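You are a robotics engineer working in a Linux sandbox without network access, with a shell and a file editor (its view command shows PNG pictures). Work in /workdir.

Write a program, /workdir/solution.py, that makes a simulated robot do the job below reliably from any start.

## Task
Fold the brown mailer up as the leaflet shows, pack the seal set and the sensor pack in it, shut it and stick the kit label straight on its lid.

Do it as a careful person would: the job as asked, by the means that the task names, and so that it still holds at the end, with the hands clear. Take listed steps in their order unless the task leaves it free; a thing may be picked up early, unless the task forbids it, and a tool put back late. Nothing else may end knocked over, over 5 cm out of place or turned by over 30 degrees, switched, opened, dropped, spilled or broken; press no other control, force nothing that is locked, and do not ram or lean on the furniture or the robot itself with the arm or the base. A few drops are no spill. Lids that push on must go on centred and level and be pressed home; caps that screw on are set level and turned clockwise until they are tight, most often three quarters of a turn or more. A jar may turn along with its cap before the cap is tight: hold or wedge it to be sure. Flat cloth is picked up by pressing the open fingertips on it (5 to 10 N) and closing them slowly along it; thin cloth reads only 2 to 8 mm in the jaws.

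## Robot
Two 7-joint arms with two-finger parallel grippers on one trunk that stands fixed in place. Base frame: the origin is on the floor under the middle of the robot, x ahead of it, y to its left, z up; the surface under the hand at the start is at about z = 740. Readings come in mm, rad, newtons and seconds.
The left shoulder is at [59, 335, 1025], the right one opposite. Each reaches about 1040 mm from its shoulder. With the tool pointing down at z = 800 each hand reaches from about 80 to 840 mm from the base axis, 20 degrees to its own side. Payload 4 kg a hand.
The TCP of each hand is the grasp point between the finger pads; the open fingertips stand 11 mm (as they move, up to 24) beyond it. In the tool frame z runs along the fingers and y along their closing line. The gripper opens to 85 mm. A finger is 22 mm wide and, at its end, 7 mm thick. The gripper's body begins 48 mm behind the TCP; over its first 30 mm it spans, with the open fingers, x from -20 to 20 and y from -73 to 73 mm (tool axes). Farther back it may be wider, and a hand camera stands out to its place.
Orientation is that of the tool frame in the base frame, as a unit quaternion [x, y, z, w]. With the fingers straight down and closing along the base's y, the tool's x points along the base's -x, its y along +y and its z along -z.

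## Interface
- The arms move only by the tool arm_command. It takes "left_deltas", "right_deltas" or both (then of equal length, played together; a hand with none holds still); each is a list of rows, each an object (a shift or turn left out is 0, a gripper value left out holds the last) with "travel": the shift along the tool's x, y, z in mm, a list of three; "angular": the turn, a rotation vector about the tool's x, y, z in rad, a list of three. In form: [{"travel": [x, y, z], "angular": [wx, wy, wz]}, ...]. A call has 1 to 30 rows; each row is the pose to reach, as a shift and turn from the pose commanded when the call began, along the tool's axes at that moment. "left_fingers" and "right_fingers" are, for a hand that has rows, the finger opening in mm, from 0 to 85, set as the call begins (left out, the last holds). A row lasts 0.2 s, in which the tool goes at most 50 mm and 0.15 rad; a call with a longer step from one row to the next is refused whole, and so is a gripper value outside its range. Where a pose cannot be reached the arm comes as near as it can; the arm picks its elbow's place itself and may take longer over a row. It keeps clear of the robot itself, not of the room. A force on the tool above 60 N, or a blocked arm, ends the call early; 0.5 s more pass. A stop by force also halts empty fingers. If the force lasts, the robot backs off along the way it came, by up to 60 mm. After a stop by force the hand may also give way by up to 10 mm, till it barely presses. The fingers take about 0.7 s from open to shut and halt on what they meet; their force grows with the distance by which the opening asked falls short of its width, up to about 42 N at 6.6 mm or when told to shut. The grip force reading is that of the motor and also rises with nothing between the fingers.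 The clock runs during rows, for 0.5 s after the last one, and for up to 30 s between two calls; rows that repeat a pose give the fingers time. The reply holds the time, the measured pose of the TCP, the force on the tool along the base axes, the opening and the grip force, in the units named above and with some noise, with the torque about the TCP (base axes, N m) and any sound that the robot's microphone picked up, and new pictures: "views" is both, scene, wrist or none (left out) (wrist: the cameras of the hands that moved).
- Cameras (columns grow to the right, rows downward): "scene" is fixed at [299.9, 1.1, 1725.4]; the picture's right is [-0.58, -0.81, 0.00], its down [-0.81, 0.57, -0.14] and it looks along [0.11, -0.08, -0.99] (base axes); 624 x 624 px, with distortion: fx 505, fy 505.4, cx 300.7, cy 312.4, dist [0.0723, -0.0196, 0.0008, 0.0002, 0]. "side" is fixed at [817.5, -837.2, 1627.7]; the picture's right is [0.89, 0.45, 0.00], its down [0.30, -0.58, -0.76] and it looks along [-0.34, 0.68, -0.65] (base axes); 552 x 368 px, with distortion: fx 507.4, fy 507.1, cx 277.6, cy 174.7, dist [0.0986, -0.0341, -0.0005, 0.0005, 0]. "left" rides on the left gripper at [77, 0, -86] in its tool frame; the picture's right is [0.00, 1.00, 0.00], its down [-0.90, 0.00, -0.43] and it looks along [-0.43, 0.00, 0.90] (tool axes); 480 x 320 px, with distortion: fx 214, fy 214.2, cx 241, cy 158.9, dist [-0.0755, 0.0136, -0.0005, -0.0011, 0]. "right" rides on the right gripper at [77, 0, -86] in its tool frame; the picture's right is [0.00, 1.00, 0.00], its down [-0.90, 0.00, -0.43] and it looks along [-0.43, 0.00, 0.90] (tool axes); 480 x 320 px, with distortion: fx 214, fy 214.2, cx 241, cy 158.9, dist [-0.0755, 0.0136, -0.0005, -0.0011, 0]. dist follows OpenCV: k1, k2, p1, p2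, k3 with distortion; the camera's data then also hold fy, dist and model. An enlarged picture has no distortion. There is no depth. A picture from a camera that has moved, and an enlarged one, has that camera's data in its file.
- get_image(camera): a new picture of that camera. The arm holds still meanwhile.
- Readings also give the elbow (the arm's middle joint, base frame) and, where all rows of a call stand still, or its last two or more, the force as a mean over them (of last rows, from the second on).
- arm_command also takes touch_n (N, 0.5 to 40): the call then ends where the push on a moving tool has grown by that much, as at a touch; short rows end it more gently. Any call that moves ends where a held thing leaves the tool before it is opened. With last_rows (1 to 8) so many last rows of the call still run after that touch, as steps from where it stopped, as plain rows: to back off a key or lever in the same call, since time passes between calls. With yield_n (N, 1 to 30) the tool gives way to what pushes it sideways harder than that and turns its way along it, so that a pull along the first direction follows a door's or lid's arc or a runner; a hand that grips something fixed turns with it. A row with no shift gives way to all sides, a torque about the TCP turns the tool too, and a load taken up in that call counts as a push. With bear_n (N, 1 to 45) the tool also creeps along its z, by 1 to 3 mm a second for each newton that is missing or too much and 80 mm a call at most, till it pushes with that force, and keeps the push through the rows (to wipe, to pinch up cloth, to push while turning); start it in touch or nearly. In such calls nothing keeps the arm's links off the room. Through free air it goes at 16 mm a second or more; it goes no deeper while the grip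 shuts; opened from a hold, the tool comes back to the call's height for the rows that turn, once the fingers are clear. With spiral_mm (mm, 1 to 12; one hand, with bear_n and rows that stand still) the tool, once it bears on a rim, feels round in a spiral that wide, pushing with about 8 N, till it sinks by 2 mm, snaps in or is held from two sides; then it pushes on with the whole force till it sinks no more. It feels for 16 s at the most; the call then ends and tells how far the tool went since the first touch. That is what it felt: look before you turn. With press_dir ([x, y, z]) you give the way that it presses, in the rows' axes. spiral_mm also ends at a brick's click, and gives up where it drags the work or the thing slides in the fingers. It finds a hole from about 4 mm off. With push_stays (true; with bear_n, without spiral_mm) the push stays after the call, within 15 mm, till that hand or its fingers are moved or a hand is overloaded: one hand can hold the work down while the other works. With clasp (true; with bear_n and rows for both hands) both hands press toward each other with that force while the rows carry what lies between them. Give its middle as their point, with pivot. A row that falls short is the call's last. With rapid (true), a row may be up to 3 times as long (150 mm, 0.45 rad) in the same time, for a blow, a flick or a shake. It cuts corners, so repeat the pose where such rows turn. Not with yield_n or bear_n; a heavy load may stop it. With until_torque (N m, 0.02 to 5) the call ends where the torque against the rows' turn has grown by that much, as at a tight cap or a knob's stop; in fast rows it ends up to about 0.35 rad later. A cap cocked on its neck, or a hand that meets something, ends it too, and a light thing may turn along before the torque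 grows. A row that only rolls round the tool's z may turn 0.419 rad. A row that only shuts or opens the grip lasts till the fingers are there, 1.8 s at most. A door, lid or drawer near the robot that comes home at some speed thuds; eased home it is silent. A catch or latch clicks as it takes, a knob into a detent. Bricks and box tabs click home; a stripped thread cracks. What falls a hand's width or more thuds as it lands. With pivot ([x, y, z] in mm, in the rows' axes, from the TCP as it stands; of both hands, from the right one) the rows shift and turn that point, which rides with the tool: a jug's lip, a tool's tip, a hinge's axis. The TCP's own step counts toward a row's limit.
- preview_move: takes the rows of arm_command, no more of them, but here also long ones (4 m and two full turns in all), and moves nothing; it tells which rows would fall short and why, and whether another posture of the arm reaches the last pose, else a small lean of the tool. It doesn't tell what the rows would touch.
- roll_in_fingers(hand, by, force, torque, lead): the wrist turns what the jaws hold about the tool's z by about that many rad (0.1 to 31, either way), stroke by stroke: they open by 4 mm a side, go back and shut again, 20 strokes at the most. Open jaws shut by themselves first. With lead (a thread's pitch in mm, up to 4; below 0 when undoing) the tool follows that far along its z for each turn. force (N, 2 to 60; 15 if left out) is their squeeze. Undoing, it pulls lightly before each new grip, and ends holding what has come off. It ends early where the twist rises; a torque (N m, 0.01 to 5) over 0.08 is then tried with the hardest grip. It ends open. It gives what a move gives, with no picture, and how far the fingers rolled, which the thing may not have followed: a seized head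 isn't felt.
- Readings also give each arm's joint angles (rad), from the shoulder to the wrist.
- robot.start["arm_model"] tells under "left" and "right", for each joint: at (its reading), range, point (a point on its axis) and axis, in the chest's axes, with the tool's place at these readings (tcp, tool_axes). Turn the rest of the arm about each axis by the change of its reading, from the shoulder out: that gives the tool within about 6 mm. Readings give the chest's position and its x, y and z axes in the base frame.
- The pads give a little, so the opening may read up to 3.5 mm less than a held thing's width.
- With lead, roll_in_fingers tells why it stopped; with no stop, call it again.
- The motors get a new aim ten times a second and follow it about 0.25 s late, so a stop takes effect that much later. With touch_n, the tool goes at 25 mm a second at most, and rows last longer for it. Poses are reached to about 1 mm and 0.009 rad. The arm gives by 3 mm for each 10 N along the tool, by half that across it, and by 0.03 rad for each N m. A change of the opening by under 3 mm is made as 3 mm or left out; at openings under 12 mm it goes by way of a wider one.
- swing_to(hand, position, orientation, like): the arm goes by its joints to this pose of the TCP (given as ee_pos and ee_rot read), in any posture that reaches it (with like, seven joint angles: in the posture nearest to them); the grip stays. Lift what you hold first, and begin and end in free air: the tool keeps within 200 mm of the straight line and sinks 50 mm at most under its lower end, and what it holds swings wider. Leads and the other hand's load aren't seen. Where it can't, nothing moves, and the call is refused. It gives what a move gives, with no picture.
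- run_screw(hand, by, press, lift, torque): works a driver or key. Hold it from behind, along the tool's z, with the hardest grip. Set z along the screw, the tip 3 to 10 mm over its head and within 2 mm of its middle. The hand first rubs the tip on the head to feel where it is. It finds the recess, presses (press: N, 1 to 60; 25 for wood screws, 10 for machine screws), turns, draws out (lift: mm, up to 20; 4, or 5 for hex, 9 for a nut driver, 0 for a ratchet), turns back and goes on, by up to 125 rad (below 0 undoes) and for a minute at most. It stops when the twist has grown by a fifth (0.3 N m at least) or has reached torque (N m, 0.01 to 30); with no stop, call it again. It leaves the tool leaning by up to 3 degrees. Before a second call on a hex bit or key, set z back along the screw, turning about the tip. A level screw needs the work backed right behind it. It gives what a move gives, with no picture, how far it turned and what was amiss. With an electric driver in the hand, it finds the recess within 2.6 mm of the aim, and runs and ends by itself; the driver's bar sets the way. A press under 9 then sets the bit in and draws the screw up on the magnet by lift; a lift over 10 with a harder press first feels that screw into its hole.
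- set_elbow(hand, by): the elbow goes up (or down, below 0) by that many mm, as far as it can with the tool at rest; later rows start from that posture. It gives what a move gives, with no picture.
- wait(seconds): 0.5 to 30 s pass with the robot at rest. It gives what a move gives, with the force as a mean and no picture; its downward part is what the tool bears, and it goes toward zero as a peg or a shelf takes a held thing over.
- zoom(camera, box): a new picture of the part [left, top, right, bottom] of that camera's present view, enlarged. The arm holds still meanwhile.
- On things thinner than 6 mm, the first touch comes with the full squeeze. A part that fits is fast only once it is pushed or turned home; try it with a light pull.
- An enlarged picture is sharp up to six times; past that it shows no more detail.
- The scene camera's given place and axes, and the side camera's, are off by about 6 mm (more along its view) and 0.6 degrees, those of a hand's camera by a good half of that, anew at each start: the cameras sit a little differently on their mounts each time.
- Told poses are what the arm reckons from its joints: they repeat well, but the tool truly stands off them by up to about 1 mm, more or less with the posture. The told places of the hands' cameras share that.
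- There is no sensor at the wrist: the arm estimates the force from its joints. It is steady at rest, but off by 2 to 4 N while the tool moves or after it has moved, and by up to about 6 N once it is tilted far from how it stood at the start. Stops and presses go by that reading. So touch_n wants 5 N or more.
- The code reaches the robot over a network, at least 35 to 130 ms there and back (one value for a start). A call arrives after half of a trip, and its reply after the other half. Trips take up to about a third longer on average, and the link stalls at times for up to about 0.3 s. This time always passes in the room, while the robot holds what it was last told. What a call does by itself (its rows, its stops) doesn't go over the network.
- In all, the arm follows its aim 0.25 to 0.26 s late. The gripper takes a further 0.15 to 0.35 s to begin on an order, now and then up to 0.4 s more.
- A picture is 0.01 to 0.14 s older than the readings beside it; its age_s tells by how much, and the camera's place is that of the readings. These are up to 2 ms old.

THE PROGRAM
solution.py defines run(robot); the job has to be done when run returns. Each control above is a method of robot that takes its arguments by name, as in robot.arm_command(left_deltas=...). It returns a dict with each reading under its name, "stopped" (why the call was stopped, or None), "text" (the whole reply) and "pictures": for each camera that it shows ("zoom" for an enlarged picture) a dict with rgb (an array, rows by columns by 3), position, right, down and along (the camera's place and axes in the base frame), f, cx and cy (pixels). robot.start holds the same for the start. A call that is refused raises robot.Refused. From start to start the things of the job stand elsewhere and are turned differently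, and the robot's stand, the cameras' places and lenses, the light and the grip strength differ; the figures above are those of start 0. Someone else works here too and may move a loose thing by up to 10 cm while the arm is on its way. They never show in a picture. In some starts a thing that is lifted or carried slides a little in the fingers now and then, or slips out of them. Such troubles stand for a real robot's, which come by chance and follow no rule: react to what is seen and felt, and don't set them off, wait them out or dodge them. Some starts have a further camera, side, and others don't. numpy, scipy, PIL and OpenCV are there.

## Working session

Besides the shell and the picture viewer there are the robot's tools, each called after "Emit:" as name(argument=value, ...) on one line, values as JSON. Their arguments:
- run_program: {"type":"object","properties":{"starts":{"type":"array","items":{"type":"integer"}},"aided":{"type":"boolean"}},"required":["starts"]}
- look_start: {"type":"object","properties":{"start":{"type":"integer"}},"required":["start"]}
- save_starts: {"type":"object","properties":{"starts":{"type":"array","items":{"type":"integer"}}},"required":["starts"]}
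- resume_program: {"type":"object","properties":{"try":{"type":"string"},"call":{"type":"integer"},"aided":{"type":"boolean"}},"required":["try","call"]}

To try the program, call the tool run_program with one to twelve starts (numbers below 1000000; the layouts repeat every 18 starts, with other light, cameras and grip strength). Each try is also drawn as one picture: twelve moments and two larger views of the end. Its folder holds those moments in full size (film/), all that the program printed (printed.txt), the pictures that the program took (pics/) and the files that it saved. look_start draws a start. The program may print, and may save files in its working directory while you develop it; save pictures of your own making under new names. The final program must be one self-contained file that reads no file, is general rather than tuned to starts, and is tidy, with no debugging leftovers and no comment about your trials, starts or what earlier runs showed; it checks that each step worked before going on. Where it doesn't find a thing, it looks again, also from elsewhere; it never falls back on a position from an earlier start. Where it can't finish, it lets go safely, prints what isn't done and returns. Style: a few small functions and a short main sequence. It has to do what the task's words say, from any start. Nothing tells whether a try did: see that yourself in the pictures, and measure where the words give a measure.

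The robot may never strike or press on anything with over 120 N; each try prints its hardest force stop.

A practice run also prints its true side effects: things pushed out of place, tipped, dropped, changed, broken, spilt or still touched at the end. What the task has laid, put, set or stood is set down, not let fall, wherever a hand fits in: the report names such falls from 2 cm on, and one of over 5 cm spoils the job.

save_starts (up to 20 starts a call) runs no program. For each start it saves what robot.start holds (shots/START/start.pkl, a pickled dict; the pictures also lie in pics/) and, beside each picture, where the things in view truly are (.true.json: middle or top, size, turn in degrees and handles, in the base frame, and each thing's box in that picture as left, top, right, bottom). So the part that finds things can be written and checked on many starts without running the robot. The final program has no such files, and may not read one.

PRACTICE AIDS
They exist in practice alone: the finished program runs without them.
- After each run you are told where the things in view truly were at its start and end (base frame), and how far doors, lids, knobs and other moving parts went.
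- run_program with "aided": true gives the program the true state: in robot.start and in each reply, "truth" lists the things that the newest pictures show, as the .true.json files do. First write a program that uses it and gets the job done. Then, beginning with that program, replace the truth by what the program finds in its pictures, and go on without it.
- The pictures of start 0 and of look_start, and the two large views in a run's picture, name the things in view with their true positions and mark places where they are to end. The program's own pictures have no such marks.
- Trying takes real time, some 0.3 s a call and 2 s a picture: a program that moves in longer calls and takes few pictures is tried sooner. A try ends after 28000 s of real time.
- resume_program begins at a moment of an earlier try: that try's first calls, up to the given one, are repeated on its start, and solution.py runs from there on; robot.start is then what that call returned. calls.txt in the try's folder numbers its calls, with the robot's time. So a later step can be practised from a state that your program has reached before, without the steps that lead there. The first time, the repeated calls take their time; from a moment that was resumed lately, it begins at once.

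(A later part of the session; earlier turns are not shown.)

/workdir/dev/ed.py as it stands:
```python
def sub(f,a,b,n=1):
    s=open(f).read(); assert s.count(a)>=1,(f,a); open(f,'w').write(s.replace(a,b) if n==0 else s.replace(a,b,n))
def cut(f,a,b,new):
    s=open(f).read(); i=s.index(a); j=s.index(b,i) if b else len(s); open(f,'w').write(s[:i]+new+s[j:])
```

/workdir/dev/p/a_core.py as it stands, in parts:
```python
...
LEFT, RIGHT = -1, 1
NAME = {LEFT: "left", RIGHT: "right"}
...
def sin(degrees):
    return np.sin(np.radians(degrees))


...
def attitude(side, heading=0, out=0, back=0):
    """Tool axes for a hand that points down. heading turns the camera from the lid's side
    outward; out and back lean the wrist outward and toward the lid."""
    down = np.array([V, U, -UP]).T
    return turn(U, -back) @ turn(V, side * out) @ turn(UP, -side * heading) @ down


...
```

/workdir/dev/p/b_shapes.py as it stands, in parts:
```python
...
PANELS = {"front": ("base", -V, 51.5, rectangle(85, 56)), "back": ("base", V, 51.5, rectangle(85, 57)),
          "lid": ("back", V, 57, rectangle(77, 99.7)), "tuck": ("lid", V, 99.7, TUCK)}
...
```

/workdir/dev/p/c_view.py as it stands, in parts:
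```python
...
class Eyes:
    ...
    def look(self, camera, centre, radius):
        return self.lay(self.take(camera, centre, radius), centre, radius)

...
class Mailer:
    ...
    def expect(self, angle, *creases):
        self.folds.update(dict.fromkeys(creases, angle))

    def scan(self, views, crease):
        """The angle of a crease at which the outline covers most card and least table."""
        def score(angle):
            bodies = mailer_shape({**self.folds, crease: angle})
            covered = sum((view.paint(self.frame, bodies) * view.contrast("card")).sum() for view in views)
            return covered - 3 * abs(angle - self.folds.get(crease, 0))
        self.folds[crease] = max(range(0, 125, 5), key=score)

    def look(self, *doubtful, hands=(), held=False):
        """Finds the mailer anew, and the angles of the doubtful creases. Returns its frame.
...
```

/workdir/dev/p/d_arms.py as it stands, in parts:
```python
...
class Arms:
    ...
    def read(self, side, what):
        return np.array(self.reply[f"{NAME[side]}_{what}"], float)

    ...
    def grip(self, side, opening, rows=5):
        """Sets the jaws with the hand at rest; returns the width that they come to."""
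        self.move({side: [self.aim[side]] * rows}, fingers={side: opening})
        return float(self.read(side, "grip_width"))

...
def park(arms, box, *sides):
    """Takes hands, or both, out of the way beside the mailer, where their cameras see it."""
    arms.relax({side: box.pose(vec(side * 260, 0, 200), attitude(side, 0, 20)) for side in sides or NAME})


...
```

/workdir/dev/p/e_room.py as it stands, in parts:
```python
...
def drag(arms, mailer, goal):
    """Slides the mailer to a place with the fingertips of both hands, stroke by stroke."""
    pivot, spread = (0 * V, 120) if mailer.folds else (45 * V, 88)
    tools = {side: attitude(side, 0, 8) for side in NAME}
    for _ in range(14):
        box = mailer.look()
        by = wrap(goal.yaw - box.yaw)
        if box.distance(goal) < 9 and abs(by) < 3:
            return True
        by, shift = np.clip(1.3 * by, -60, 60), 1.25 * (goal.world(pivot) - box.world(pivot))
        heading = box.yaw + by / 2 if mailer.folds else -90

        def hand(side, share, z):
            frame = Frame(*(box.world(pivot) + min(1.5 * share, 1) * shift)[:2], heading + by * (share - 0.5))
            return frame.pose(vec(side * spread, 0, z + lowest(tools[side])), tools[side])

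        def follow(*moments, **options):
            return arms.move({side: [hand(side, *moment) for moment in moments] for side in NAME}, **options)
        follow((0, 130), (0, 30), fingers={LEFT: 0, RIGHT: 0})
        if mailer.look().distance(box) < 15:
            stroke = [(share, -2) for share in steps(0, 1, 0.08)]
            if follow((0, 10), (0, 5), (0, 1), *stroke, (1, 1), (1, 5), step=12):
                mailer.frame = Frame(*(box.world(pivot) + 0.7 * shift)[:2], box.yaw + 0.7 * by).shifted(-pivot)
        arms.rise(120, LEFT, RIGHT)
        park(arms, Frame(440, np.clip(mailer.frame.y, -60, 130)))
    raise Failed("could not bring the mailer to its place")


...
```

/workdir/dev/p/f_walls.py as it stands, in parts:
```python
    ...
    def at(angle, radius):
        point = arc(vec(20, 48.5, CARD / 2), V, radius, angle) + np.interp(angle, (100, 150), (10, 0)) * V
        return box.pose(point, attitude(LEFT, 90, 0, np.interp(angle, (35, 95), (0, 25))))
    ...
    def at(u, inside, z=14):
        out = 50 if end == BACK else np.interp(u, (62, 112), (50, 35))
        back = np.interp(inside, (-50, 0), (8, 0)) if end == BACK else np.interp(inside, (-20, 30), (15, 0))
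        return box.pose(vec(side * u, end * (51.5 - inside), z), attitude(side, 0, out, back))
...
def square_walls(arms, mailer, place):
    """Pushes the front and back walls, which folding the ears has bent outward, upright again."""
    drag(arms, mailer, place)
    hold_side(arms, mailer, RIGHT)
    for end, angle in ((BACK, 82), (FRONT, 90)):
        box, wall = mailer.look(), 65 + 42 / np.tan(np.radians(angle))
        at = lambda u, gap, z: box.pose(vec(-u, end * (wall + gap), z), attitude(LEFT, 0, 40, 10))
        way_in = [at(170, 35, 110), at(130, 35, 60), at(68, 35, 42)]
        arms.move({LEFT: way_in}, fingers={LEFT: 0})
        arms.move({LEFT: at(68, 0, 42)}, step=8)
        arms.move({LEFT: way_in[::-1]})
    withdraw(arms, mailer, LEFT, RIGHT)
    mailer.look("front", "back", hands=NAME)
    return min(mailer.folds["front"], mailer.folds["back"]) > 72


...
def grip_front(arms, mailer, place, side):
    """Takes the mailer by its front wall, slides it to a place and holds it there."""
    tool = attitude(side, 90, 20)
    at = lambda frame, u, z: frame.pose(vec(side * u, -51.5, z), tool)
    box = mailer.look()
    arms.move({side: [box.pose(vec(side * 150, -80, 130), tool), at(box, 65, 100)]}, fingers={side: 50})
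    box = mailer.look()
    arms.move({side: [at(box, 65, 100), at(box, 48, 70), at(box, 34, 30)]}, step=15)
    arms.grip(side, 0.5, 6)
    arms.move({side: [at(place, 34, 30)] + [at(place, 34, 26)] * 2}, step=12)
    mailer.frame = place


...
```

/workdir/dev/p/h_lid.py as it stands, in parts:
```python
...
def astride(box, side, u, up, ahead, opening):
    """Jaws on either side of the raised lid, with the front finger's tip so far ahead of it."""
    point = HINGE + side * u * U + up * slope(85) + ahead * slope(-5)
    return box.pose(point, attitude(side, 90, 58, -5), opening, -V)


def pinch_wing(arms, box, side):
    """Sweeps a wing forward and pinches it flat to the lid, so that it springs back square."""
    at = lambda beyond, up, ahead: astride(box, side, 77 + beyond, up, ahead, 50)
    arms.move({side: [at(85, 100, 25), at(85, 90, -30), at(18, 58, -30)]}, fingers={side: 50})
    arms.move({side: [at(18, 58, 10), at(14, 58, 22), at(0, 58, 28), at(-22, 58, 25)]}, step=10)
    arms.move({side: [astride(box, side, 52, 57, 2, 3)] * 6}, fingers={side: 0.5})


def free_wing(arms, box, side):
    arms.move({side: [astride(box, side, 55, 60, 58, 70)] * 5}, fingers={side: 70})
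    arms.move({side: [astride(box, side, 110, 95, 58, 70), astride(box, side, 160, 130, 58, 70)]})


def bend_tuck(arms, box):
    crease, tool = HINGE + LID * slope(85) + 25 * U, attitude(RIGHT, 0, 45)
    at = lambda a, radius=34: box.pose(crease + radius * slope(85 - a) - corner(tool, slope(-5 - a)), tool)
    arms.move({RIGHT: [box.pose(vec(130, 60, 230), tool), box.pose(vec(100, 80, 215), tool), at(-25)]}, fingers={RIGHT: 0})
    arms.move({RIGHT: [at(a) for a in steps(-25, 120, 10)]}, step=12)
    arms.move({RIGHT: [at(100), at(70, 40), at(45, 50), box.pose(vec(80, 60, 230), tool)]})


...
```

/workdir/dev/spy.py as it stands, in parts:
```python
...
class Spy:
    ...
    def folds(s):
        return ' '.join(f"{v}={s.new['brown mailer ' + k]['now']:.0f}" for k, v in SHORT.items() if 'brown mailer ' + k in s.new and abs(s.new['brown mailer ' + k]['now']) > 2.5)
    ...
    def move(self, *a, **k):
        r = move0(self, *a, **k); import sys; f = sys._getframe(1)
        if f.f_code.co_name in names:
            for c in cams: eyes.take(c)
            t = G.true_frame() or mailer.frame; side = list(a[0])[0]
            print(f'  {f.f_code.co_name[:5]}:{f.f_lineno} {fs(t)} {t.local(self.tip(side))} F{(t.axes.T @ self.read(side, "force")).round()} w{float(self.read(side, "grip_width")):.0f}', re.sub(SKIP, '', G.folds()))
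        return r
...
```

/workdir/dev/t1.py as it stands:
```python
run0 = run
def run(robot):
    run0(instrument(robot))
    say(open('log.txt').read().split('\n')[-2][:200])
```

View /workdir/tmp/a.png

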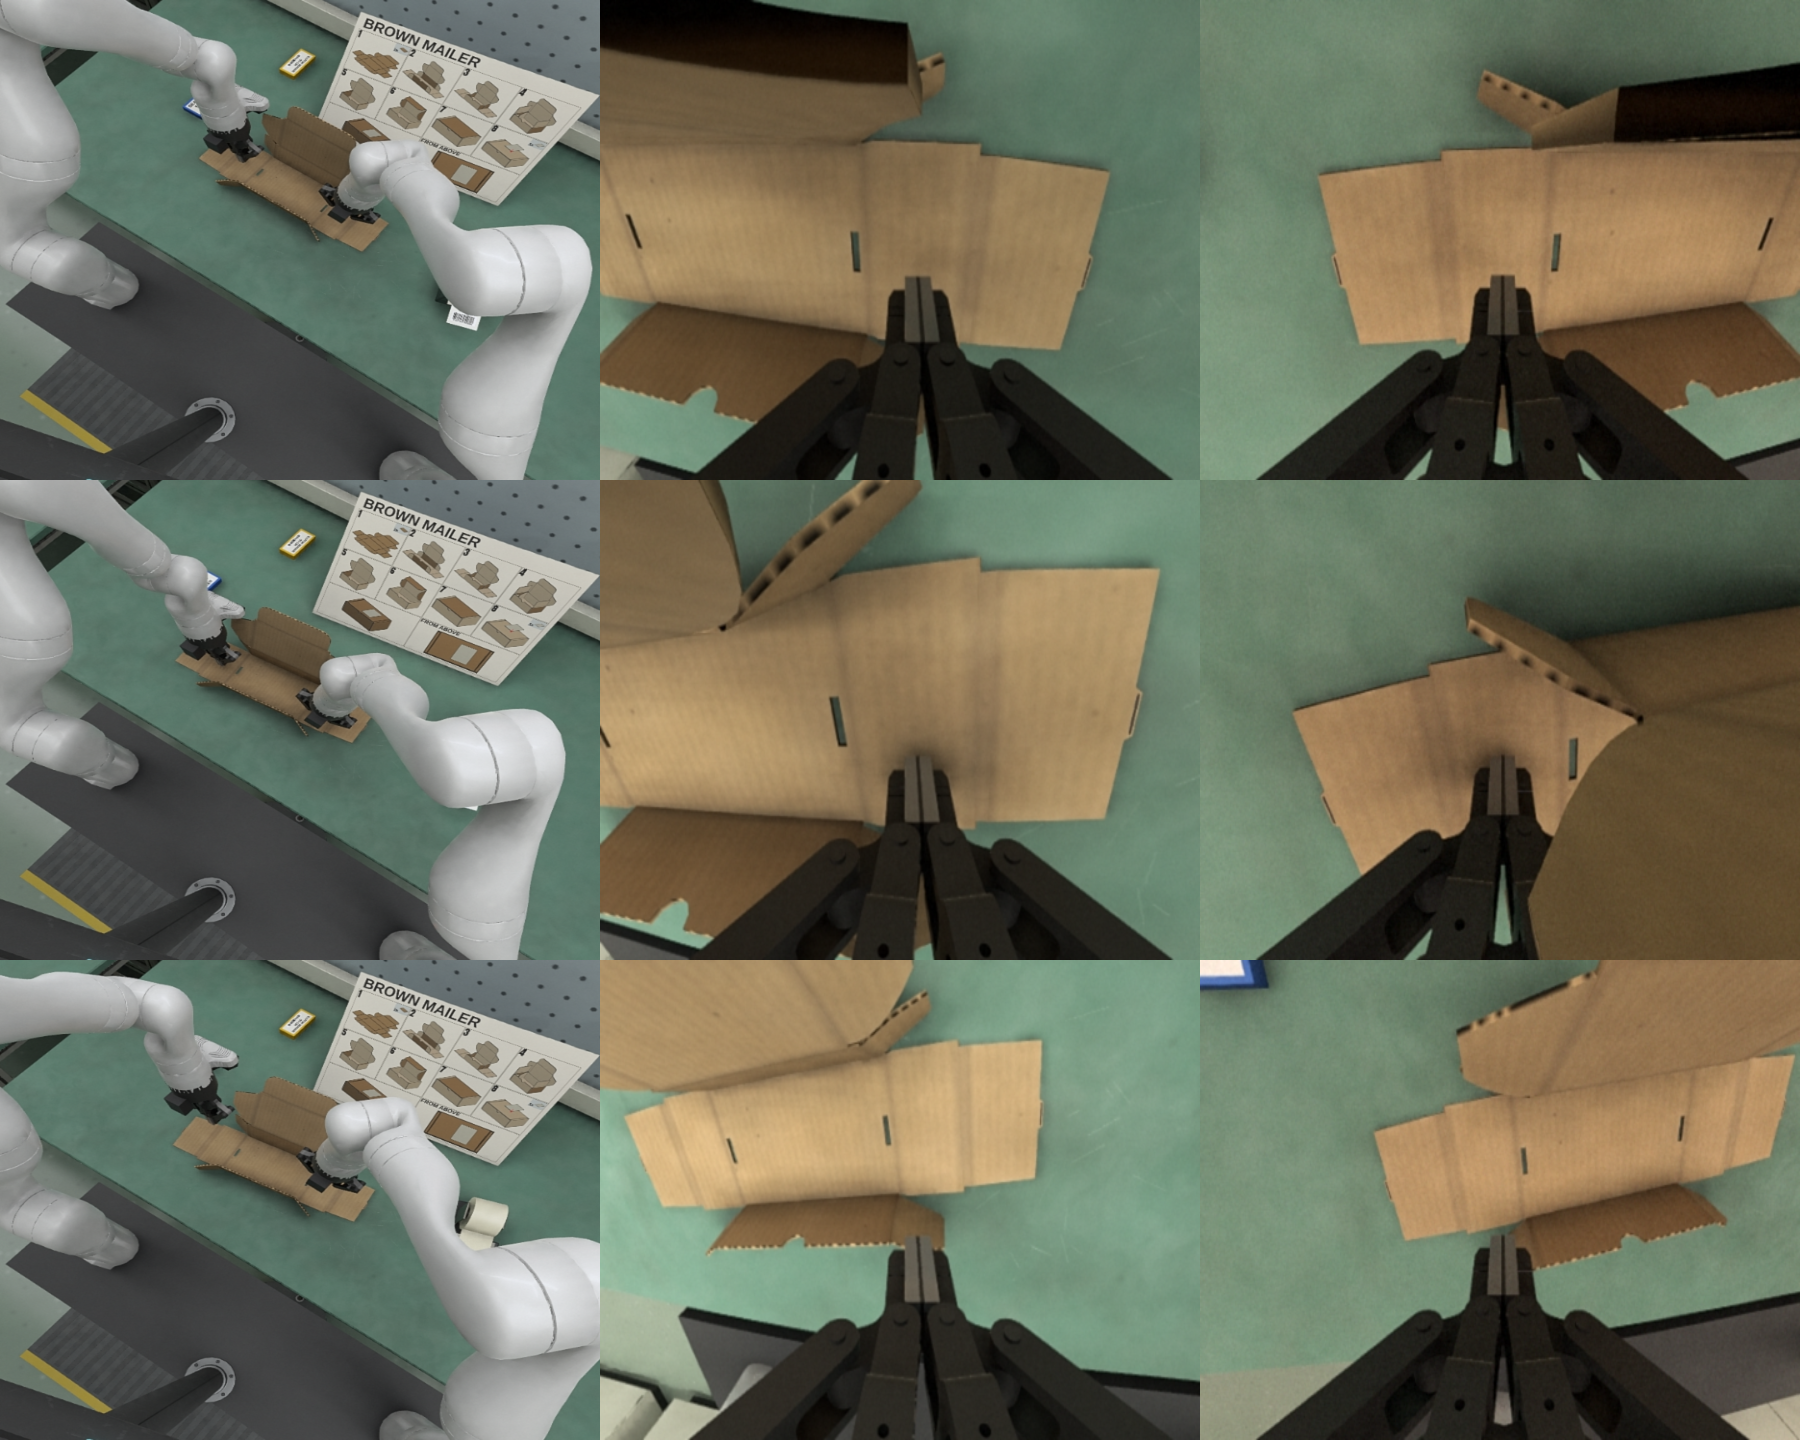

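```bash
cd /workdir/dev; python3 - <<'P'
from ed import *
sub('p/e_room.py','(0 * V, 120) if mailer.folds','(0 * V, 160) if mailer.folds')
sub('p/f_walls.py','''attitude(LEFT, 0, 40, 10))
        way_in = [at(170, 35, 110), at(130, 35, 60), at(68, 35, 42)]
        arms.move({LEFT: way_in}, fingers={LEFT: 0})
        arms.move({LEFT: at(68, 0, 42)}, step=8)''','''attitude(LEFT, 0, 48, 10))
        way_in = [at(175, 45, 110), at(135, 45, 60), at(70, 45, 42)]
        arms.move({LEFT: way_in}, fingers={LEFT: 0})
        arms.move({LEFT: at(70, 0, 42)}, step=8)''')
sub('p/c_view.py','''max(range(0, 125, 5), key=score)''','''max(range(0 if PANELS[crease][0] == "base" else -40, 125, 5), key=score)''')
sub('p/h_lid.py','''    box = mailer.look()
    arms.move({LEFT: [astride(box, LEFT, 160, 130, 30, 60), astride(box, LEFT, 42, 80, 30, 60)]}, step=20)
    arms.move({LEFT: [astride(box, LEFT, 42, 80, 1.5, 3)] * 6}, fingers={LEFT: 0.5})
''','''    box = mailer.look("lid", hands=[RIGHT])
    ahead = 80 * sin(mailer.folds["back"] + mailer.folds["lid"] - 90)
    arms.move({LEFT: [astride(box, LEFT, u, up, ahead + 30, 60) for u, up in ((160, 130), (42, 80))]}, step=20)
    arms.move({LEFT: [astride(box, LEFT, 42, 80, ahead + 1.5, 3)] * 6}, fingers={LEFT: 0.5})
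''')
P
grep -n "def fold_lid" -A24 p/h_lid.py; grep fold_lid ../runs/066_start2[345]/joints.txt | sed -E 's/(-?[0-9]\.[0-9]{2} ){7}//g' | head -8;  grep fold_lid ../runs/066_start35/joints.txt | sed -E 's/(-?[0-9]\.[0-9]{2} ){7}//g' | head -4
```

```text
44:def fold_lid(arms, mailer, place):
45-    """Slides the mailer to a place by its lid, and folds the lid's wings and tuck forward."""
46-    arms.move({LEFT: astride(mailer.frame, LEFT, 160, 130, 30, 60)}, fingers={LEFT: 60})
47-    box = mailer.look("lid", hands=[RIGHT])
48-    ahead = 80 * sin(mailer.folds["back"] + mailer.folds["lid"] - 90)
49-    arms.move({LEFT: [astride(box, LEFT, u, up, ahead + 30, 60) for u, up in ((160, 130), (42, 80))]}, step=20)
50-    arms.move({LEFT: [astride(box, LEFT, 42, 80, ahead + 1.5, 3)] * 6}, fingers={LEFT: 0.5})
51-    arms.move({LEFT: astride(place, LEFT, 42, 80, 1.5, 3)}, step=8)
52-    arms.move({RIGHT: astride(place, RIGHT, 160, 130, 30, 60)})
53-    pinch_wing(arms, place, RIGHT)
54-    arms.grip(LEFT, 50, 4)
55-    pinch_wing(arms, place, LEFT)
56-    free_wing(arms, place, RIGHT)
57-    bend_tuck(arms, place)
58-    free_wing(arms, place, LEFT)
59-    park(arms, place)
60-    mailer.frame = place
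61-    mailer.expect(103, "left wing", "right wing")
62-    mailer.expect(56, "tuck")
63-    mailer.look("left wing", "right wing", "tuck", hands=NAME)
64-    return min(mailer.folds["left wing"], mailer.folds["right wing"]) > 75 and mailer.folds["tuck"] > 42
65-
66-
67-def shut_lid(arms, mailer, place):
68-    """The left hand lowers the lid by its hinge while the right steers the tuck in behind the front wall."""
../runs/066_start23/joints.txt:334 fold_lid:1026 l [497. 179. 937.] F[ 1.  0. -1.] w60 | r [ 460. -266.  963.] F[3. 1. 1.] w30 |
../runs/066_start23/joints.txt:336 fold_lid:1028 l [502.  60. 888.] F[ 2.  2. -2.] w60 | r [ 460. -266.  963.] F[3. 1. 1.] w30 |
../runs/066_start23/joints.txt:337 fold_lid:1029 l [501.  65. 891.] F[ 2.  1. -2.] w3 | r [ 460. -266.  963.] F[3. 1. 1.] w30 |
../runs/066_start23/joints.txt:338 fold_lid:1030 l [479. 163. 891.] F[ 3.  0. -2.] w3 | r [ 460. -266.  963.] F[3. 1. 1.] w30 |
../runs/066_start23/joints.txt:339 fold_lid:1031 l [479. 163. 891.] F[ 2. -0. -1.] w3 | r [475. -76. 938.] F[1. 2. 0.] w30 |
../runs/066_start23/joints.txt:343 fold_lid:1033 l [479. 162. 891.] F[ 2.  2. -2.] w50 | r [480.  27. 869.] F[ 3.  1. -1.] w7 |
../runs/066_start24/joints.txt:400 fold_lid:1026 l [494. 176. 938.] F[-1. -1. -3.] w60 | r [ 455. -267.  963.] F[ 1. -1.  1.] w30 |
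../runs/066_start24/joints.txt:402 fold_lid:1028 l [498.  58. 888.] F[-1. -0. -3.] w60 | r [ 455. -267.  963.] F[ 0. -1.  1.] w30 |
464 fold_lid:1026 l [494. 234. 938.] F[1. 1. 3.] w60 | r [ 458. -212.  963.] F[-2. -1. -2.] w30 |
466 fold_lid:1028 l [499. 116. 888.] F[1. 1. 2.] w60 | r [ 458. -212.  963.] F[-2. -1. -2.] w30 |
467 fold_lid:1029 l [500. 121. 891.] F[1. 0. 2.] w0 | r [ 458. -212.  963.] F[-2. -1. -2.] w30 |
468 fold_lid:1030 l [471. 228. 892.] F[1. 0. 2.] w0 | r [ 458. -212.  963.] F[-2. -1. -2.] w30 |
```

```bash
cd /workdir/dev; python3 - <<'P'
from ed import *
cut('p/h_lid.py','def fold_lid','def shut_lid','''def grip_lid(arms, mailer):
    """Takes the raised lid between the left hand's jaws; tells whether it is in them."""
    arms.move({LEFT: astride(mailer.frame, LEFT, 160, 130, 30, 60)}, fingers={LEFT: 60})
    box = mailer.look("lid", hands=[RIGHT])
    ahead = 80 * sin(mailer.folds["back"] + mailer.folds["lid"] - 95)
    way_in = [astride(box, LEFT, u, up, ahead + 30, 60) for u, up in ((160, 130), (42, 80))]
    arms.move({LEFT: way_in}, step=20)
    arms.move({LEFT: [astride(box, LEFT, 42, 80, ahead + 1.5, 3)] * 6}, fingers={LEFT: 0.5})
    if arms.read(LEFT, "grip_width") > 1.5:
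        return True
    arms.grip(LEFT, 60)
    arms.move({LEFT: way_in[::-1]})
    return False


def fold_lid(arms, mailer, place):
    """Slides the mailer to a place by its lid, and folds the lid's wings and tuck forward."""
    if not grip_lid(arms, mailer):
        return False
    arms.move({LEFT: astride(place, LEFT, 42, 80, 1.5, 3)}, step=8)
    arms.move({RIGHT: astride(place, RIGHT, 160, 130, 30, 60)})
    pinch_wing(arms, place, RIGHT)
    arms.grip(LEFT, 50, 4)
    pinch_wing(arms, place, LEFT)
    free_wing(arms, place, RIGHT)
    bend_tuck(arms, place)
    free_wing(arms, place, LEFT)
    park(arms, place)
    mailer.frame = place
    mailer.expect(103, "left wing", "right wing")
    mailer.expect(56, "tuck")
    mailer.look("left wing", "right wing", "tuck", hands=NAME)
    return min(mailer.folds["left wing"], mailer.folds["right wing"]) > 75 and mailer.folds["tuck"] > 42


''')
P
./mk.sh p/*.py spy.py t1.py
```

```text
(no output)
```

Emit:
run_program(starts=[35,19,21,26,27,28], aided=true)

```text
start 35: the program ran to its end; ended at 902 s after 468 calls; force stops 0; side effects: none; picture: runs/070_start35/film.png
truly, at the start (base frame, mm): brown mailer middle [333.0, 135.0, 741.0], turned -114.0 degrees; seal set middle [328.0, 446.0, 748.0], turned 61.0 degrees; brown mailer inside top [337.0, 134.0, 743.0], turned -114.0 degrees; sensor pack middle [561.0, 332.0, 748.0], turned -119.0 degrees; kit label middle [390.0, -220.0, 815.0], turned -72.0 degrees; brown mailer right lid wing middle [440.0, -18.0, 741.0], turned to 0.0 degrees (shut 90.0, open 0.0); label dispenser middle [471.0, -194.0, 797.0], turned -72.0 degrees; brown mailer right back ear middle [362.0, 6.0, 741.0], turned to 0.0 degrees (shut 90.0, open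 0.0); brown mailer lid middle [478.0, 72.0, 741.0], turned to -0.0 degrees (shut 90.0, open 0.0); brown mailer tuck flap middle [547.0, 42.0, 741.0], turned to -0.0 degrees (shut 90.0, open 0.0); brown mailer back wall middle [407.0, 103.0, 741.0], turned to -0.0 degrees (shut 90.0, open 0.0); brown mailer right outer wall middle [286.0, 28.0, 741.0], turned to -0.0 degrees (shut 90.0, open 0.0); brown mailer right wall top middle [274.0, -1.0, 741.0], turned to -0.0 degrees (shut 90.0, open 0.0); brown mailer right inner wall middle [261.0, -29.0, 741.0], turned to -0.0 degrees (shut 90.0, open 0.0); brown mailer left lid wing middle [518.0, 161.0, 741.0], turned to 0.0 degrees (shut 90.0, open 0.0); leaflet middle [737.0, 74.0, 873.0], turned -83.0 degrees
truly, at the end (base frame, mm): brown mailer middle [414.0, 159.0, 741.0], turned -87.0 degrees; seal set middle [422.0, 195.0, 751.0], turned 0.0 degrees; brown mailer inside top [418.0, 159.0, 743.0], turned -87.0 degrees; sensor pack middle [423.0, 126.0, 751.0], turned -178.0 degrees; kit label middle [414.0, 136.0, 798.0], turned -83.0 degrees; label dispenser middle [471.0, -194.0, 797.0], turned -72.0 degrees; brown mailer left wall top middle [410.0, 244.0, 799.0], turned to 81.0 degrees (shut 90.0, open 0.0); brown mailer right wall top middle [419.0, 73.0, 799.0], turned to 86.7 degrees (shut 90.0, open 0.0); brown mailer left outer wall middle [410.0, 247.0, 770.0], turned to 89.6 degrees (shut 90.0, open 0.0); brown mailer right outer wall middle [419.0, 70.0, 770.0], turned to 89.5 degrees (shut 90.0, open 0.0); brown mailer left inner wall middle [410.0, 240.0, 772.0], turned to 98.2 degrees (shut 90.0, open 0.0); brown mailer left front ear middle [381.0, 242.0, 769.0], turned to 89.4 degrees (shut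 90.0, open 0.0); brown mailer right inner wall middle [419.0, 77.0, 771.0], turned to 92.6 degrees (shut 90.0, open 0.0); brown mailer left back ear middle [438.0, 245.0, 768.0], turned to 89.5 degrees (shut 90.0, open 0.0); brown mailer right front ear middle [390.0, 72.0, 769.0], turned to 89.4 degrees (shut 90.0, open 0.0); brown mailer right back ear middle [448.0, 75.0, 768.0], turned to 89.5 degrees (shut 90.0, open 0.0)
truly, parts that move: brown mailer right lid wing turns from 90 (shut) to 0 (open) degrees: 0 at the start, 0 to 172 on the way, 103 at the end; brown mailer right back ear turns from 90 (shut) to 0 (open) degrees: 0 at the start, -50.4 to 167.2 on the way, 89.5 at the end; brown mailer lid turns from 90 (shut) to 0 (open) degrees: -0 at the start, -8.3 to 91.5 on the way, 91.5 at the end; brown mailer tuck flap turns from 90 (shut) to 0 (open) degrees: -0 at the start, -0 to 116 on the way, 88 at the end; brown mailer back wall turns from 90 (shut) to 0 (open) degrees: -0 at the start, -1.3 to 157.3 on the way, 91.2 at the end; brown mailer right outer wall turns from 90 (shut) to 0 (open) degrees: -0 at the start, -1.3 to 90.5 on the way, 89.5 at the end; brown mailer right wall top turns from 90 (shut) to 0 (open) degrees: -0 at the start, -1.7 to 90 on the way, 86.7 at the end; brown mailer right inner wall turns from 90 (shut) to 0 (open) degrees: -0 at the start, -0 to 135.5 on the way, 92.6 at the end
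 #468 label_on_lid:1141 kit  (412,135,-82) err[-2.3 -0.7  0.6]

start 19: the program ran to its end; ended at 874 s after 452 calls; force stops 0; side effects: none; picture: runs/070_start19/film.png
truly, at the start (base frame, mm): brown mailer middle [347.0, 5.0, 741.0], turned -79.0 degrees; seal set middle [482.0, 299.0, 748.0], turned 54.0 degrees; brown mailer inside top [351.0, 5.0, 743.0], turned -79.0 degrees; sensor pack middle [406.0, 426.0, 748.0], turned 173.0 degrees; kit label middle [368.0, -289.0, 815.0], turned -98.0 degrees; brown mailer right back ear middle [444.0, -86.0, 741.0], turned to 0.0 degrees (shut 90.0, open 0.0); brown mailer right lid wing middle [521.0, -62.0, 741.0], turned to 0.0 degrees (shut 90.0, open 0.0); brown mailer right outer wall middle [369.0, -110.0, 741.0], turned to -0.0 degrees (shut 90.0, open 0.0); brown mailer right wall top middle [375.0, -142.0, 741.0], turned to -0.0 degrees (shut 90.0, open 0.0); brown mailer right inner wall middle [381.0, -172.0, 741.0], turned to -0.0 degrees (shut 90.0, open 0.0); brown mailer back wall middle [426.0, 20.0, 741.0], turned to -0.0 degrees (shut 90.0, open 0.0); brown mailer lid middle [503.0, 34.0, 741.0], turned to -0.0 degrees (shut 90.0, open 0.0); label dispenser middle [452.0, -301.0, 797.0], turned -98.0 degrees; brown mailer right front ear middle [290.0, -116.0, 741.0], turned to -0.0 degrees (shut 90.0, open 0.0); brown mailer left lid wing middle [485.0, 130.0, 741.0], turned to 0.0 degrees (shut 90.0, open 0.0); brown mailer left back ear middle [404.0, 125.0, 741.0], turned to 0.0 degrees (shut 90.0, open 0.0)
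truly, at the end (base frame, mm): brown mailer middle [414.0, 91.0, 741.0], turned -88.0 degrees; seal set middle [420.0, 127.0, 751.0], turned -3.0 degrees; brown mailer inside top [418.0, 91.0, 743.0], turned -88.0 degrees; sensor pack middle [418.0, 58.0, 751.0], turned -177.0 degrees; kit label middle [416.0, 71.0, 798.0], turned -88.0 degrees; label dispenser middle [452.0, -301.0, 797.0], turned -98.0 degrees; brown mailer left wall top middle [411.0, 176.0, 799.0], turned to 89.6 degrees (shut 90.0, open 0.0); brown mailer right wall top middle [417.0, 6.0, 799.0], turned to 77.7 degrees (shut 90.0, open 0.0); brown mailer left outer wall middle [411.0, 180.0, 770.0], turned to 89.5 degrees (shut 90.0, open 0.0); brown mailer right outer wall middle [417.0, 3.0, 770.0], turned to 89.6 degrees (shut 90.0, open 0.0); brown mailer right inner wall middle [417.0, 10.0, 772.0], turned to 101.4 degrees (shut 90.0, open 0.0); brown mailer left inner wall middle [411.0, 173.0, 771.0], turned to 89.7 degrees (shut 90.0, open 0.0); brown mailer left front ear middle [382.0, 175.0, 769.0], turned to 89.4 degrees (shut 90.0, open 0.0); brown mailer right front ear middle [387.0, 5.0, 769.0], turned to 89.5 degrees (shut 90.0, open 0.0); brown mailer left back ear middle [440.0, 177.0, 768.0], turned to 89.4 degrees (shut 90.0, open 0.0); brown mailer right back ear middle [445.0, 7.0, 768.0], turned to 89.5 degrees (shut 90.0, open 0.0)
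truly, parts that move: brown mailer right back ear turns from 90 (shut) to 0 (open) degrees: 0 at the start, -47.4 to 168.7 on the way, 89.5 at the end; brown mailer right lid wing turns from 90 (shut) to 0 (open) degrees: 0 at the start, 0 to 172 on the way, 103 at the end; brown mailer right outer wall turns from 90 (shut) to 0 (open) degrees: -0 at the start, -1.2 to 90.5 on the way, 89.6 at the end; brown mailer right wall top turns from 90 (shut) to 0 (open) degrees: -0 at the start, -2.4 to 80.3 on the way, 77.7 at the end; brown mailer right inner wall turns from 90 (shut) to 0 (open) degrees: -0 at the start, -0 to 135 on the way, 101.4 at the end; brown mailer back wall turns from 90 (shut) to 0 (open) degrees: -0 at the start, -1.2 to 156.4 on the way, 91.1 at the end; brown mailer lid turns from 90 (shut) to 0 (open) degrees: -0 at the start, -6.6 to 91.5 on the way, 91.5 at the end; brown mailer right front ear turns from 90 (shut) to 0 (open) degrees: -0 at the start, -48.8 to 172 on the way, 89.5 at the end
 #452 label_on_lid:1141 kit  (415,70,-88) err[-1.  -1.2  0.2]

start 21: the program ran to its end; ended at 723 s after 407 calls; force stops 1, the hardest at 60 N; side effects: none; picture: runs/070_start21/film.png
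truly, at the start (base frame, mm): brown mailer middle [340.0, -116.0, 741.0], turned -103.0 degrees; seal set middle [569.0, 50.0, 748.0], turned -91.0 degrees; brown mailer inside top [344.0, -117.0, 743.0], turned -103.0 degrees; sensor pack middle [483.0, 130.0, 748.0], turned -122.0 degrees; kit label middle [465.0, -415.0, 815.0], turned -127.0 degrees; label dispenser middle [533.0, -466.0, 797.0], turned -127.0 degrees; brown mailer left inner wall middle [380.0, 59.0, 741.0], turned to -0.0 degrees (shut 90.0, open 0.0); brown mailer left back ear middle [440.0, -29.0, 741.0], turned to 0.0 degrees (shut 90.0, open 0.0); brown mailer left lid wing middle [517.0, -56.0, 741.0], turned to 0.0 degrees (shut 90.0, open 0.0); brown mailer left wall top middle [373.0, 29.0, 741.0], turned to -0.0 degrees (shut 90.0, open 0.0); brown mailer left outer wall middle [366.0, -2.0, 741.0], turned to -0.0 degrees (shut 90.0, open 0.0); brown mailer right lid wing middle [473.0, -247.0, 741.0], turned to 0.0 degrees (shut 90.0, open 0.0); brown mailer left front ear middle [287.0, 6.0, 741.0], turned to -0.0 degrees (shut 90.0, open 0.0); brown mailer lid middle [495.0, -152.0, 741.0], turned to -0.0 degrees (shut 90.0, open 0.0); brown mailer back wall middle [418.0, -134.0, 741.0], turned to -0.0 degrees (shut 90.0, open 0.0); brown mailer right back ear middle [393.0, -239.0, 741.0], turned to 0.0 degrees (shut 90.0, open 0.0)
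truly, at the end (base frame, mm): brown mailer middle [457.0, 0.0, 741.0], turned -90.0 degrees; seal set middle [580.0, 539.0, 748.0], turned 149.0 degrees; brown mailer inside top [461.0, 0.0, 743.0], turned -90.0 degrees; sensor pack middle [542.0, 512.0, 759.0], turned 178.0 degrees; kit label middle [465.0, -415.0, 815.0], turned -127.0 degrees; brown mailer right lid wing middle [512.0, -98.0, 849.0], turned to 0.1 degrees (shut 90.0, open 0.0); brown mailer tuck flap middle [517.0, 0.0, 923.0], turned to 1.0 degrees (shut 90.0, open 0.0); brown mailer right wall top middle [457.0, -85.0, 798.0], turned to 91.0 degrees (shut 90.0, open 0.0); brown mailer lid middle [513.0, 0.0, 848.0], turned to -2.8 degrees (shut 90.0, open 0.0); brown mailer right outer wall middle [457.0, -88.0, 770.0], turned to 89.5 degrees (shut 90.0, open 0.0); brown mailer right inner wall middle [457.0, -81.0, 771.0], turned to 88.3 degrees (shut 90.0, open 0.0); brown mailer right back ear middle [486.0, -85.0, 769.0], turned to 89.4 degrees (shut 90.0, open 0.0); brown mailer right front ear middle [428.0, -84.0, 769.0], turned to 89.4 degrees (shut 90.0, open 0.0); label dispenser middle [533.0, -466.0, 797.0], turned -127.0 degrees; brown mailer back wall middle [509.0, 0.0, 770.0], turned to 89.3 degrees (shut 90.0, open 0.0); brown mailer front wall middle [406.0, 1.0, 770.0], turned to 89.7 degrees (shut 90.0, open 0.0)
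truly, parts that move: brown mailer left inner wall turns from 90 (shut) to 0 (open) degrees: -0 at the start, -0 to 108.5 on the way, 98.8 at the end; brown mailer left back ear turns from 90 (shut) to 0 (open) degrees: 0 at the start, -43 to 171.2 on the way, 89.4 at the end; brown mailer left lid wing turns from 90 (shut) to 0 (open) degrees: 0 at the start, 0 to 1 on the way, 0.8 at the end; brown mailer left wall top turns from 90 (shut) to 0 (open) degrees: -0 at the start, -0.5 to 98.2 on the way, 80.4 at the end; brown mailer left outer wall turns from 90 (shut) to 0 (open) degrees: -0 at the start, -3.7 to 90.4 on the way, 89.6 at the end; brown mailer right lid wing turns from 90 (shut) to 0 (open) degrees: 0 at the start, 0 to 0.1 on the way, 0.1 at the end; brown mailer left front ear turns from 90 (shut) to 0 (open) degrees: -0 at the start, -56.6 to 166.8 on the way, 89.4 at the end; brown mailer lid turns from 90 (shut) to 0 (open) degrees: -0 at the start, -4 to 41.1 on the way, -2.8 at the end
Not done: could not pack the seal set; the steps after it are left undone too.

start 26: the program ran to its end; ended at 413 s after 215 calls; force stops 0; side effects: none; picture: runs/070_start26/film.png
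truly, at the start (base frame, mm): brown mailer middle [366.0, 74.0, 741.0], turned -89.0 degrees; seal set middle [653.0, 215.0, 748.0], turned 74.0 degrees; brown mailer inside top [370.0, 74.0, 743.0], turned -89.0 degrees; sensor pack middle [493.0, 295.0, 748.0], turned -128.0 degrees; kit label middle [525.0, -258.0, 815.0], turned -95.0 degrees; brown mailer right lid wing middle [526.0, -22.0, 741.0], turned to 0.0 degrees (shut 90.0, open 0.0); brown mailer right back ear middle [446.0, -32.0, 741.0], turned to 0.0 degrees (shut 90.0, open 0.0); label dispenser middle [610.0, -265.0, 797.0], turned -95.0 degrees; brown mailer lid middle [524.0, 76.0, 741.0], turned to -0.0 degrees (shut 90.0, open 0.0); brown mailer right inner wall middle [368.0, -106.0, 741.0], turned to -0.0 degrees (shut 90.0, open 0.0); brown mailer right wall top middle [368.0, -75.0, 741.0], turned to -0.0 degrees (shut 90.0, open 0.0); brown mailer right outer wall middle [367.0, -43.0, 741.0], turned to -0.0 degrees (shut 90.0, open 0.0); brown mailer left back ear middle [443.0, 182.0, 741.0], turned to 0.0 degrees (shut 90.0, open 0.0); brown mailer tuck flap middle [599.0, 77.0, 741.0], turned to -0.0 degrees (shut 90.0, open 0.0); brown mailer left lid wing middle [523.0, 174.0, 741.0], turned to 0.0 degrees (shut 90.0, open 0.0); brown mailer back wall middle [446.0, 75.0, 741.0], turned to -0.0 degrees (shut 90.0, open 0.0)
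truly, at the end (base frame, mm): brown mailer middle [405.0, 128.0, 742.0], turned -90.0 degrees; seal set middle [541.0, 421.0, 748.0], turned 0.0 degrees; brown mailer inside top [409.0, 128.0, 744.0], turned -90.0 degrees; sensor pack middle [538.0, 518.0, 748.0], turned 180.0 degrees; kit label middle [525.0, -258.0, 815.0], turned -95.0 degrees; brown mailer left lid wing middle [490.0, 225.0, 845.0], turned to 0.0 degrees (shut 90.0, open 0.0); brown mailer right lid wing middle [490.0, 29.0, 843.0], turned to 0.0 degrees (shut 90.0, open 0.0); brown mailer tuck flap middle [509.0, 126.0, 916.0], turned to 1.2 degrees (shut 90.0, open 0.0); brown mailer left inner wall middle [405.0, 308.0, 742.0], turned to 0.9 degrees (shut 90.0, open 0.0); brown mailer right inner wall middle [406.0, -52.0, 742.0], turned to 0.1 degrees (shut 90.0, open 0.0); brown mailer right front ear middle [367.0, 35.0, 773.0], turned to 70.0 degrees (shut 90.0, open 0.0); brown mailer left wall top middle [405.0, 277.0, 742.0], turned to 0.6 degrees (shut 90.0, open 0.0); brown mailer right back ear middle [445.0, 45.0, 775.0], turned to 95.1 degrees (shut 90.0, open 0.0); brown mailer left back ear middle [475.0, 233.0, 765.0], turned to -25.0 degrees (shut 90.0, open 0.0); brown mailer right wall top middle [406.0, -21.0, 742.0], turned to -0.1 degrees (shut 90.0, open 0.0); brown mailer left front ear middle [335.0, 231.0, 766.0], turned to -33.6 degrees (shut 90.0, open 0.0)
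truly, parts that move: brown mailer right lid wing turns from 90 (shut) to 0 (open) degrees: 0 at the start, 0 to 0.1 on the way, 0 at the end; brown mailer right back ear turns from 90 (shut) to 0 (open) degrees: 0 at the start, -41.2 to 172 on the way, 95.1 at the end; brown mailer lid turns from 90 (shut) to 0 (open) degrees: -0 at the start, -3.2 to 40.7 on the way, 4.9 at the end; brown mailer right inner wall turns from 90 (shut) to 0 (open) degrees: -0 at the start, -0 to 1.1 on the way, 0.1 at the end; brown mailer right wall top turns from 90 (shut) to 0 (open) degrees: -0 at the start, -0.8 to 0.2 on the way, -0.1 at the end; brown mailer right outer wall turns from 90 (shut) to 0 (open) degrees: -0 at the start, -1.3 to 0.7 on the way, 0.7 at the end; brown mailer left back ear turns from 90 (shut) to 0 (open) degrees: 0 at the start, -41.2 to 0.3 on the way, -25 at the end; brown mailer tuck flap turns from 90 (shut) to 0 (open) degrees: -0 at the start, -0 to 4.7 on the way, 1.2 at the end
Not done: could not fold the right ears in; the steps after it are left undone too.

start 27: the program ran to its end; ended at 886 s after 454 calls; force stops 1, the hardest at 60 N; side effects: none; picture: runs/070_start27/film.png
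truly, at the start (base frame, mm): brown mailer middle [436.0, -105.0, 741.0], turned -83.0 degrees; seal set middle [527.0, 307.0, 748.0], turned -28.0 degrees; brown mailer inside top [440.0, -105.0, 743.0], turned -83.0 degrees; sensor pack middle [298.0, 138.0, 748.0], turned 33.0 degrees; kit label middle [617.0, -364.0, 815.0], turned -115.0 degrees; brown mailer right back ear middle [527.0, -202.0, 741.0], turned to 0.0 degrees (shut 90.0, open 0.0); brown mailer right outer wall middle [450.0, -221.0, 741.0], turned to -0.0 degrees (shut 90.0, open 0.0); brown mailer right wall top middle [454.0, -253.0, 741.0], turned to -0.0 degrees (shut 90.0, open 0.0); brown mailer right inner wall middle [458.0, -284.0, 741.0], turned to -0.0 degrees (shut 90.0, open 0.0); brown mailer right lid wing middle [605.0, -183.0, 741.0], turned to 0.0 degrees (shut 90.0, open 0.0); brown mailer back wall middle [516.0, -96.0, 741.0], turned to -0.0 degrees (shut 90.0, open 0.0); brown mailer right front ear middle [371.0, -221.0, 741.0], turned to -0.0 degrees (shut 90.0, open 0.0); brown mailer left inner wall middle [414.0, 73.0, 741.0], turned to -0.0 degrees (shut 90.0, open 0.0); brown mailer lid middle [593.0, -86.0, 741.0], turned to -0.0 degrees (shut 90.0, open 0.0); brown mailer left wall top middle [418.0, 42.0, 741.0], turned to -0.0 degrees (shut 90.0, open 0.0); brown mailer front wall middle [357.0, -115.0, 741.0], turned to 0.0 degrees (shut 90.0, open 0.0)
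truly, at the end (base frame, mm): brown mailer middle [423.0, 93.0, 741.0], turned -87.0 degrees; seal set middle [428.0, 125.0, 751.0], turned 1.0 degrees; brown mailer inside top [427.0, 93.0, 743.0], turned -87.0 degrees; sensor pack middle [430.0, 57.0, 751.0], turned 4.0 degrees; kit label middle [425.0, 69.0, 798.0], turned -75.0 degrees; brown mailer left wall top middle [419.0, 178.0, 799.0], turned to 77.9 degrees (shut 90.0, open 0.0); brown mailer right wall top middle [427.0, 8.0, 799.0], turned to 79.7 degrees (shut 90.0, open 0.0); brown mailer left outer wall middle [419.0, 181.0, 770.0], turned to 89.6 degrees (shut 90.0, open 0.0); brown mailer left inner wall middle [419.0, 174.0, 772.0], turned to 101.2 degrees (shut 90.0, open 0.0); brown mailer left lid wing middle [421.0, 165.0, 776.0], turned to 103.2 degrees (shut 90.0, open 0.0); brown mailer right outer wall middle [427.0, 5.0, 770.0], turned to 89.6 degrees (shut 90.0, open 0.0); brown mailer left front ear middle [390.0, 177.0, 769.0], turned to 89.5 degrees (shut 90.0, open 0.0); brown mailer left back ear middle [447.0, 179.0, 768.0], turned to 89.5 degrees (shut 90.0, open 0.0); brown mailer right inner wall middle [427.0, 12.0, 772.0], turned to 99.4 degrees (shut 90.0, open 0.0); brown mailer right lid wing middle [428.0, 21.0, 776.0], turned to 103.0 degrees (shut 90.0, open 0.0); brown mailer right front ear middle [398.0, 6.0, 769.0], turned to 89.4 degrees (shut 90.0, open 0.0)
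truly, parts that move: brown mailer right back ear turns from 90 (shut) to 0 (open) degrees: 0 at the start, -46.5 to 165.1 on the way, 89.5 at the end; brown mailer right outer wall turns from 90 (shut) to 0 (open) degrees: -0 at the start, -1.3 to 90.4 on the way, 89.6 at the end; brown mailer right wall top turns from 90 (shut) to 0 (open) degrees: -0 at the start, -0.7 to 81.6 on the way, 79.7 at the end; brown mailer right inner wall turns from 90 (shut) to 0 (open) degrees: -0 at the start, -0 to 111 on the way, 99.4 at the end; brown mailer right lid wing turns from 90 (shut) to 0 (open) degrees: 0 at the start, 0 to 172 on the way, 103 at the end; brown mailer back wall turns from 90 (shut) to 0 (open) degrees: -0 at the start, -1.3 to 156 on the way, 91.2 at the end; brown mailer right front ear turns from 90 (shut) to 0 (open) degrees: -0 at the start, -49.9 to 168.5 on the way, 89.4 at the end; brown mailer left inner wall turns from 90 (shut) to 0 (open) degrees: -0 at the start, -0 to 139.5 on the way, 101.2 at the end
Not done: the label does not sit straight on the lid; the steps after it are left undone too.

start 28: the program ran to its end; ended at 50 s after 35 calls; force stops 0; side effects: none; picture: runs/070_start28/film.png
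truly, at the start (base frame, mm): brown mailer middle [414.0, -71.0, 741.0], turned -108.0 degrees; seal set middle [517.0, 258.0, 748.0], turned -35.0 degrees; brown mailer inside top [418.0, -72.0, 743.0], turned -108.0 degrees; sensor pack middle [589.0, 106.0, 748.0], turned -73.0 degrees; kit label middle [459.0, -290.0, 815.0], turned -112.0 degrees; label dispenser middle [538.0, -322.0, 797.0], turned -112.0 degrees; brown mailer right back ear middle [455.0, -197.0, 741.0], turned to 0.0 degrees (shut 90.0, open 0.0); brown mailer right lid wing middle [534.0, -214.0, 741.0], turned to 0.0 degrees (shut 90.0, open 0.0); brown mailer left inner wall middle [471.0, 100.0, 741.0], turned to -0.0 degrees (shut 90.0, open 0.0); brown mailer right wall top middle [367.0, -212.0, 741.0], turned to -0.0 degrees (shut 90.0, open 0.0); brown mailer right inner wall middle [358.0, -241.0, 741.0], turned to -0.0 degrees (shut 90.0, open 0.0); brown mailer right outer wall middle [377.0, -182.0, 741.0], turned to -0.0 degrees (shut 90.0, open 0.0); brown mailer left wall top middle [461.0, 70.0, 741.0], turned to -0.0 degrees (shut 90.0, open 0.0); brown mailer left front ear middle [374.0, 56.0, 741.0], turned to -0.0 degrees (shut 90.0, open 0.0); brown mailer lid middle [565.0, -121.0, 741.0], turned to -0.0 degrees (shut 90.0, open 0.0); brown mailer back wall middle [490.0, -96.0, 741.0], turned to -0.0 degrees (shut 90.0, open 0.0)
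truly, at the end (base frame, mm): brown mailer middle [414.0, -71.0, 741.0], turned -108.0 degrees; seal set middle [517.0, 258.0, 748.0], turned -35.0 degrees; brown mailer inside top [418.0, -72.0, 743.0], turned -108.0 degrees; sensor pack middle [589.0, 106.0, 748.0], turned -73.0 degrees; kit label middle [459.0, -290.0, 815.0], turned -112.0 degrees; label dispenser middle [538.0, -322.0, 797.0], turned -112.0 degrees; leaflet middle [779.0, -100.0, 873.0], turned -82.0 degrees; brown mailer right lid wing middle [534.0, -214.0, 741.0], turned to 0.0 degrees (shut 90.0, open 0.0); brown mailer lid middle [565.0, -121.0, 741.0], turned to -0.0 degrees (shut 90.0, open 0.0); brown mailer right back ear middle [455.0, -197.0, 741.0], turned to 0.0 degrees (shut 90.0, open 0.0); brown mailer tuck flap middle [636.0, -144.0, 741.0], turned to -0.0 degrees (shut 90.0, open 0.0); brown mailer back wall middle [490.0, -96.0, 741.0], turned to -0.0 degrees (shut 90.0, open 0.0)
truly, parts that move: brown mailer right back ear turns from 90 (shut) to 0 (open) degrees: 0 at the start, 0 to 0 on the way, 0 at the end; brown mailer right lid wing turns from 90 (shut) to 0 (open) degrees: 0 at the start, 0 to 0 on the way, 0 at the end; brown mailer left inner wall turns from 90 (shut) to 0 (open) degrees: -0 at the start, -0 to -0 on the way, -0 at the end; brown mailer right wall top turns from 90 (shut) to 0 (open) degrees: -0 at the start, -0 to -0 on the way, -0 at the end; brown mailer right inner wall turns from 90 (shut) to 0 (open) degrees: -0 at the start, -0 to -0 on the way, -0 at the end; brown mailer right outer wall turns from 90 (shut) to 0 (open) degrees: -0 at the start, -0 to -0 on the way, -0 at the end; brown mailer left wall top turns from 90 (shut) to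 0 (open) degrees: -0 at the start, -0 to -0 on the way, -0 at the end; brown mailer left front ear turns from 90 (shut) to 0 (open) degrees: -0 at the start, -0 to -0 on the way, -0 at the end
Not done: could not find the kit label; the steps after it are left undone too.
```

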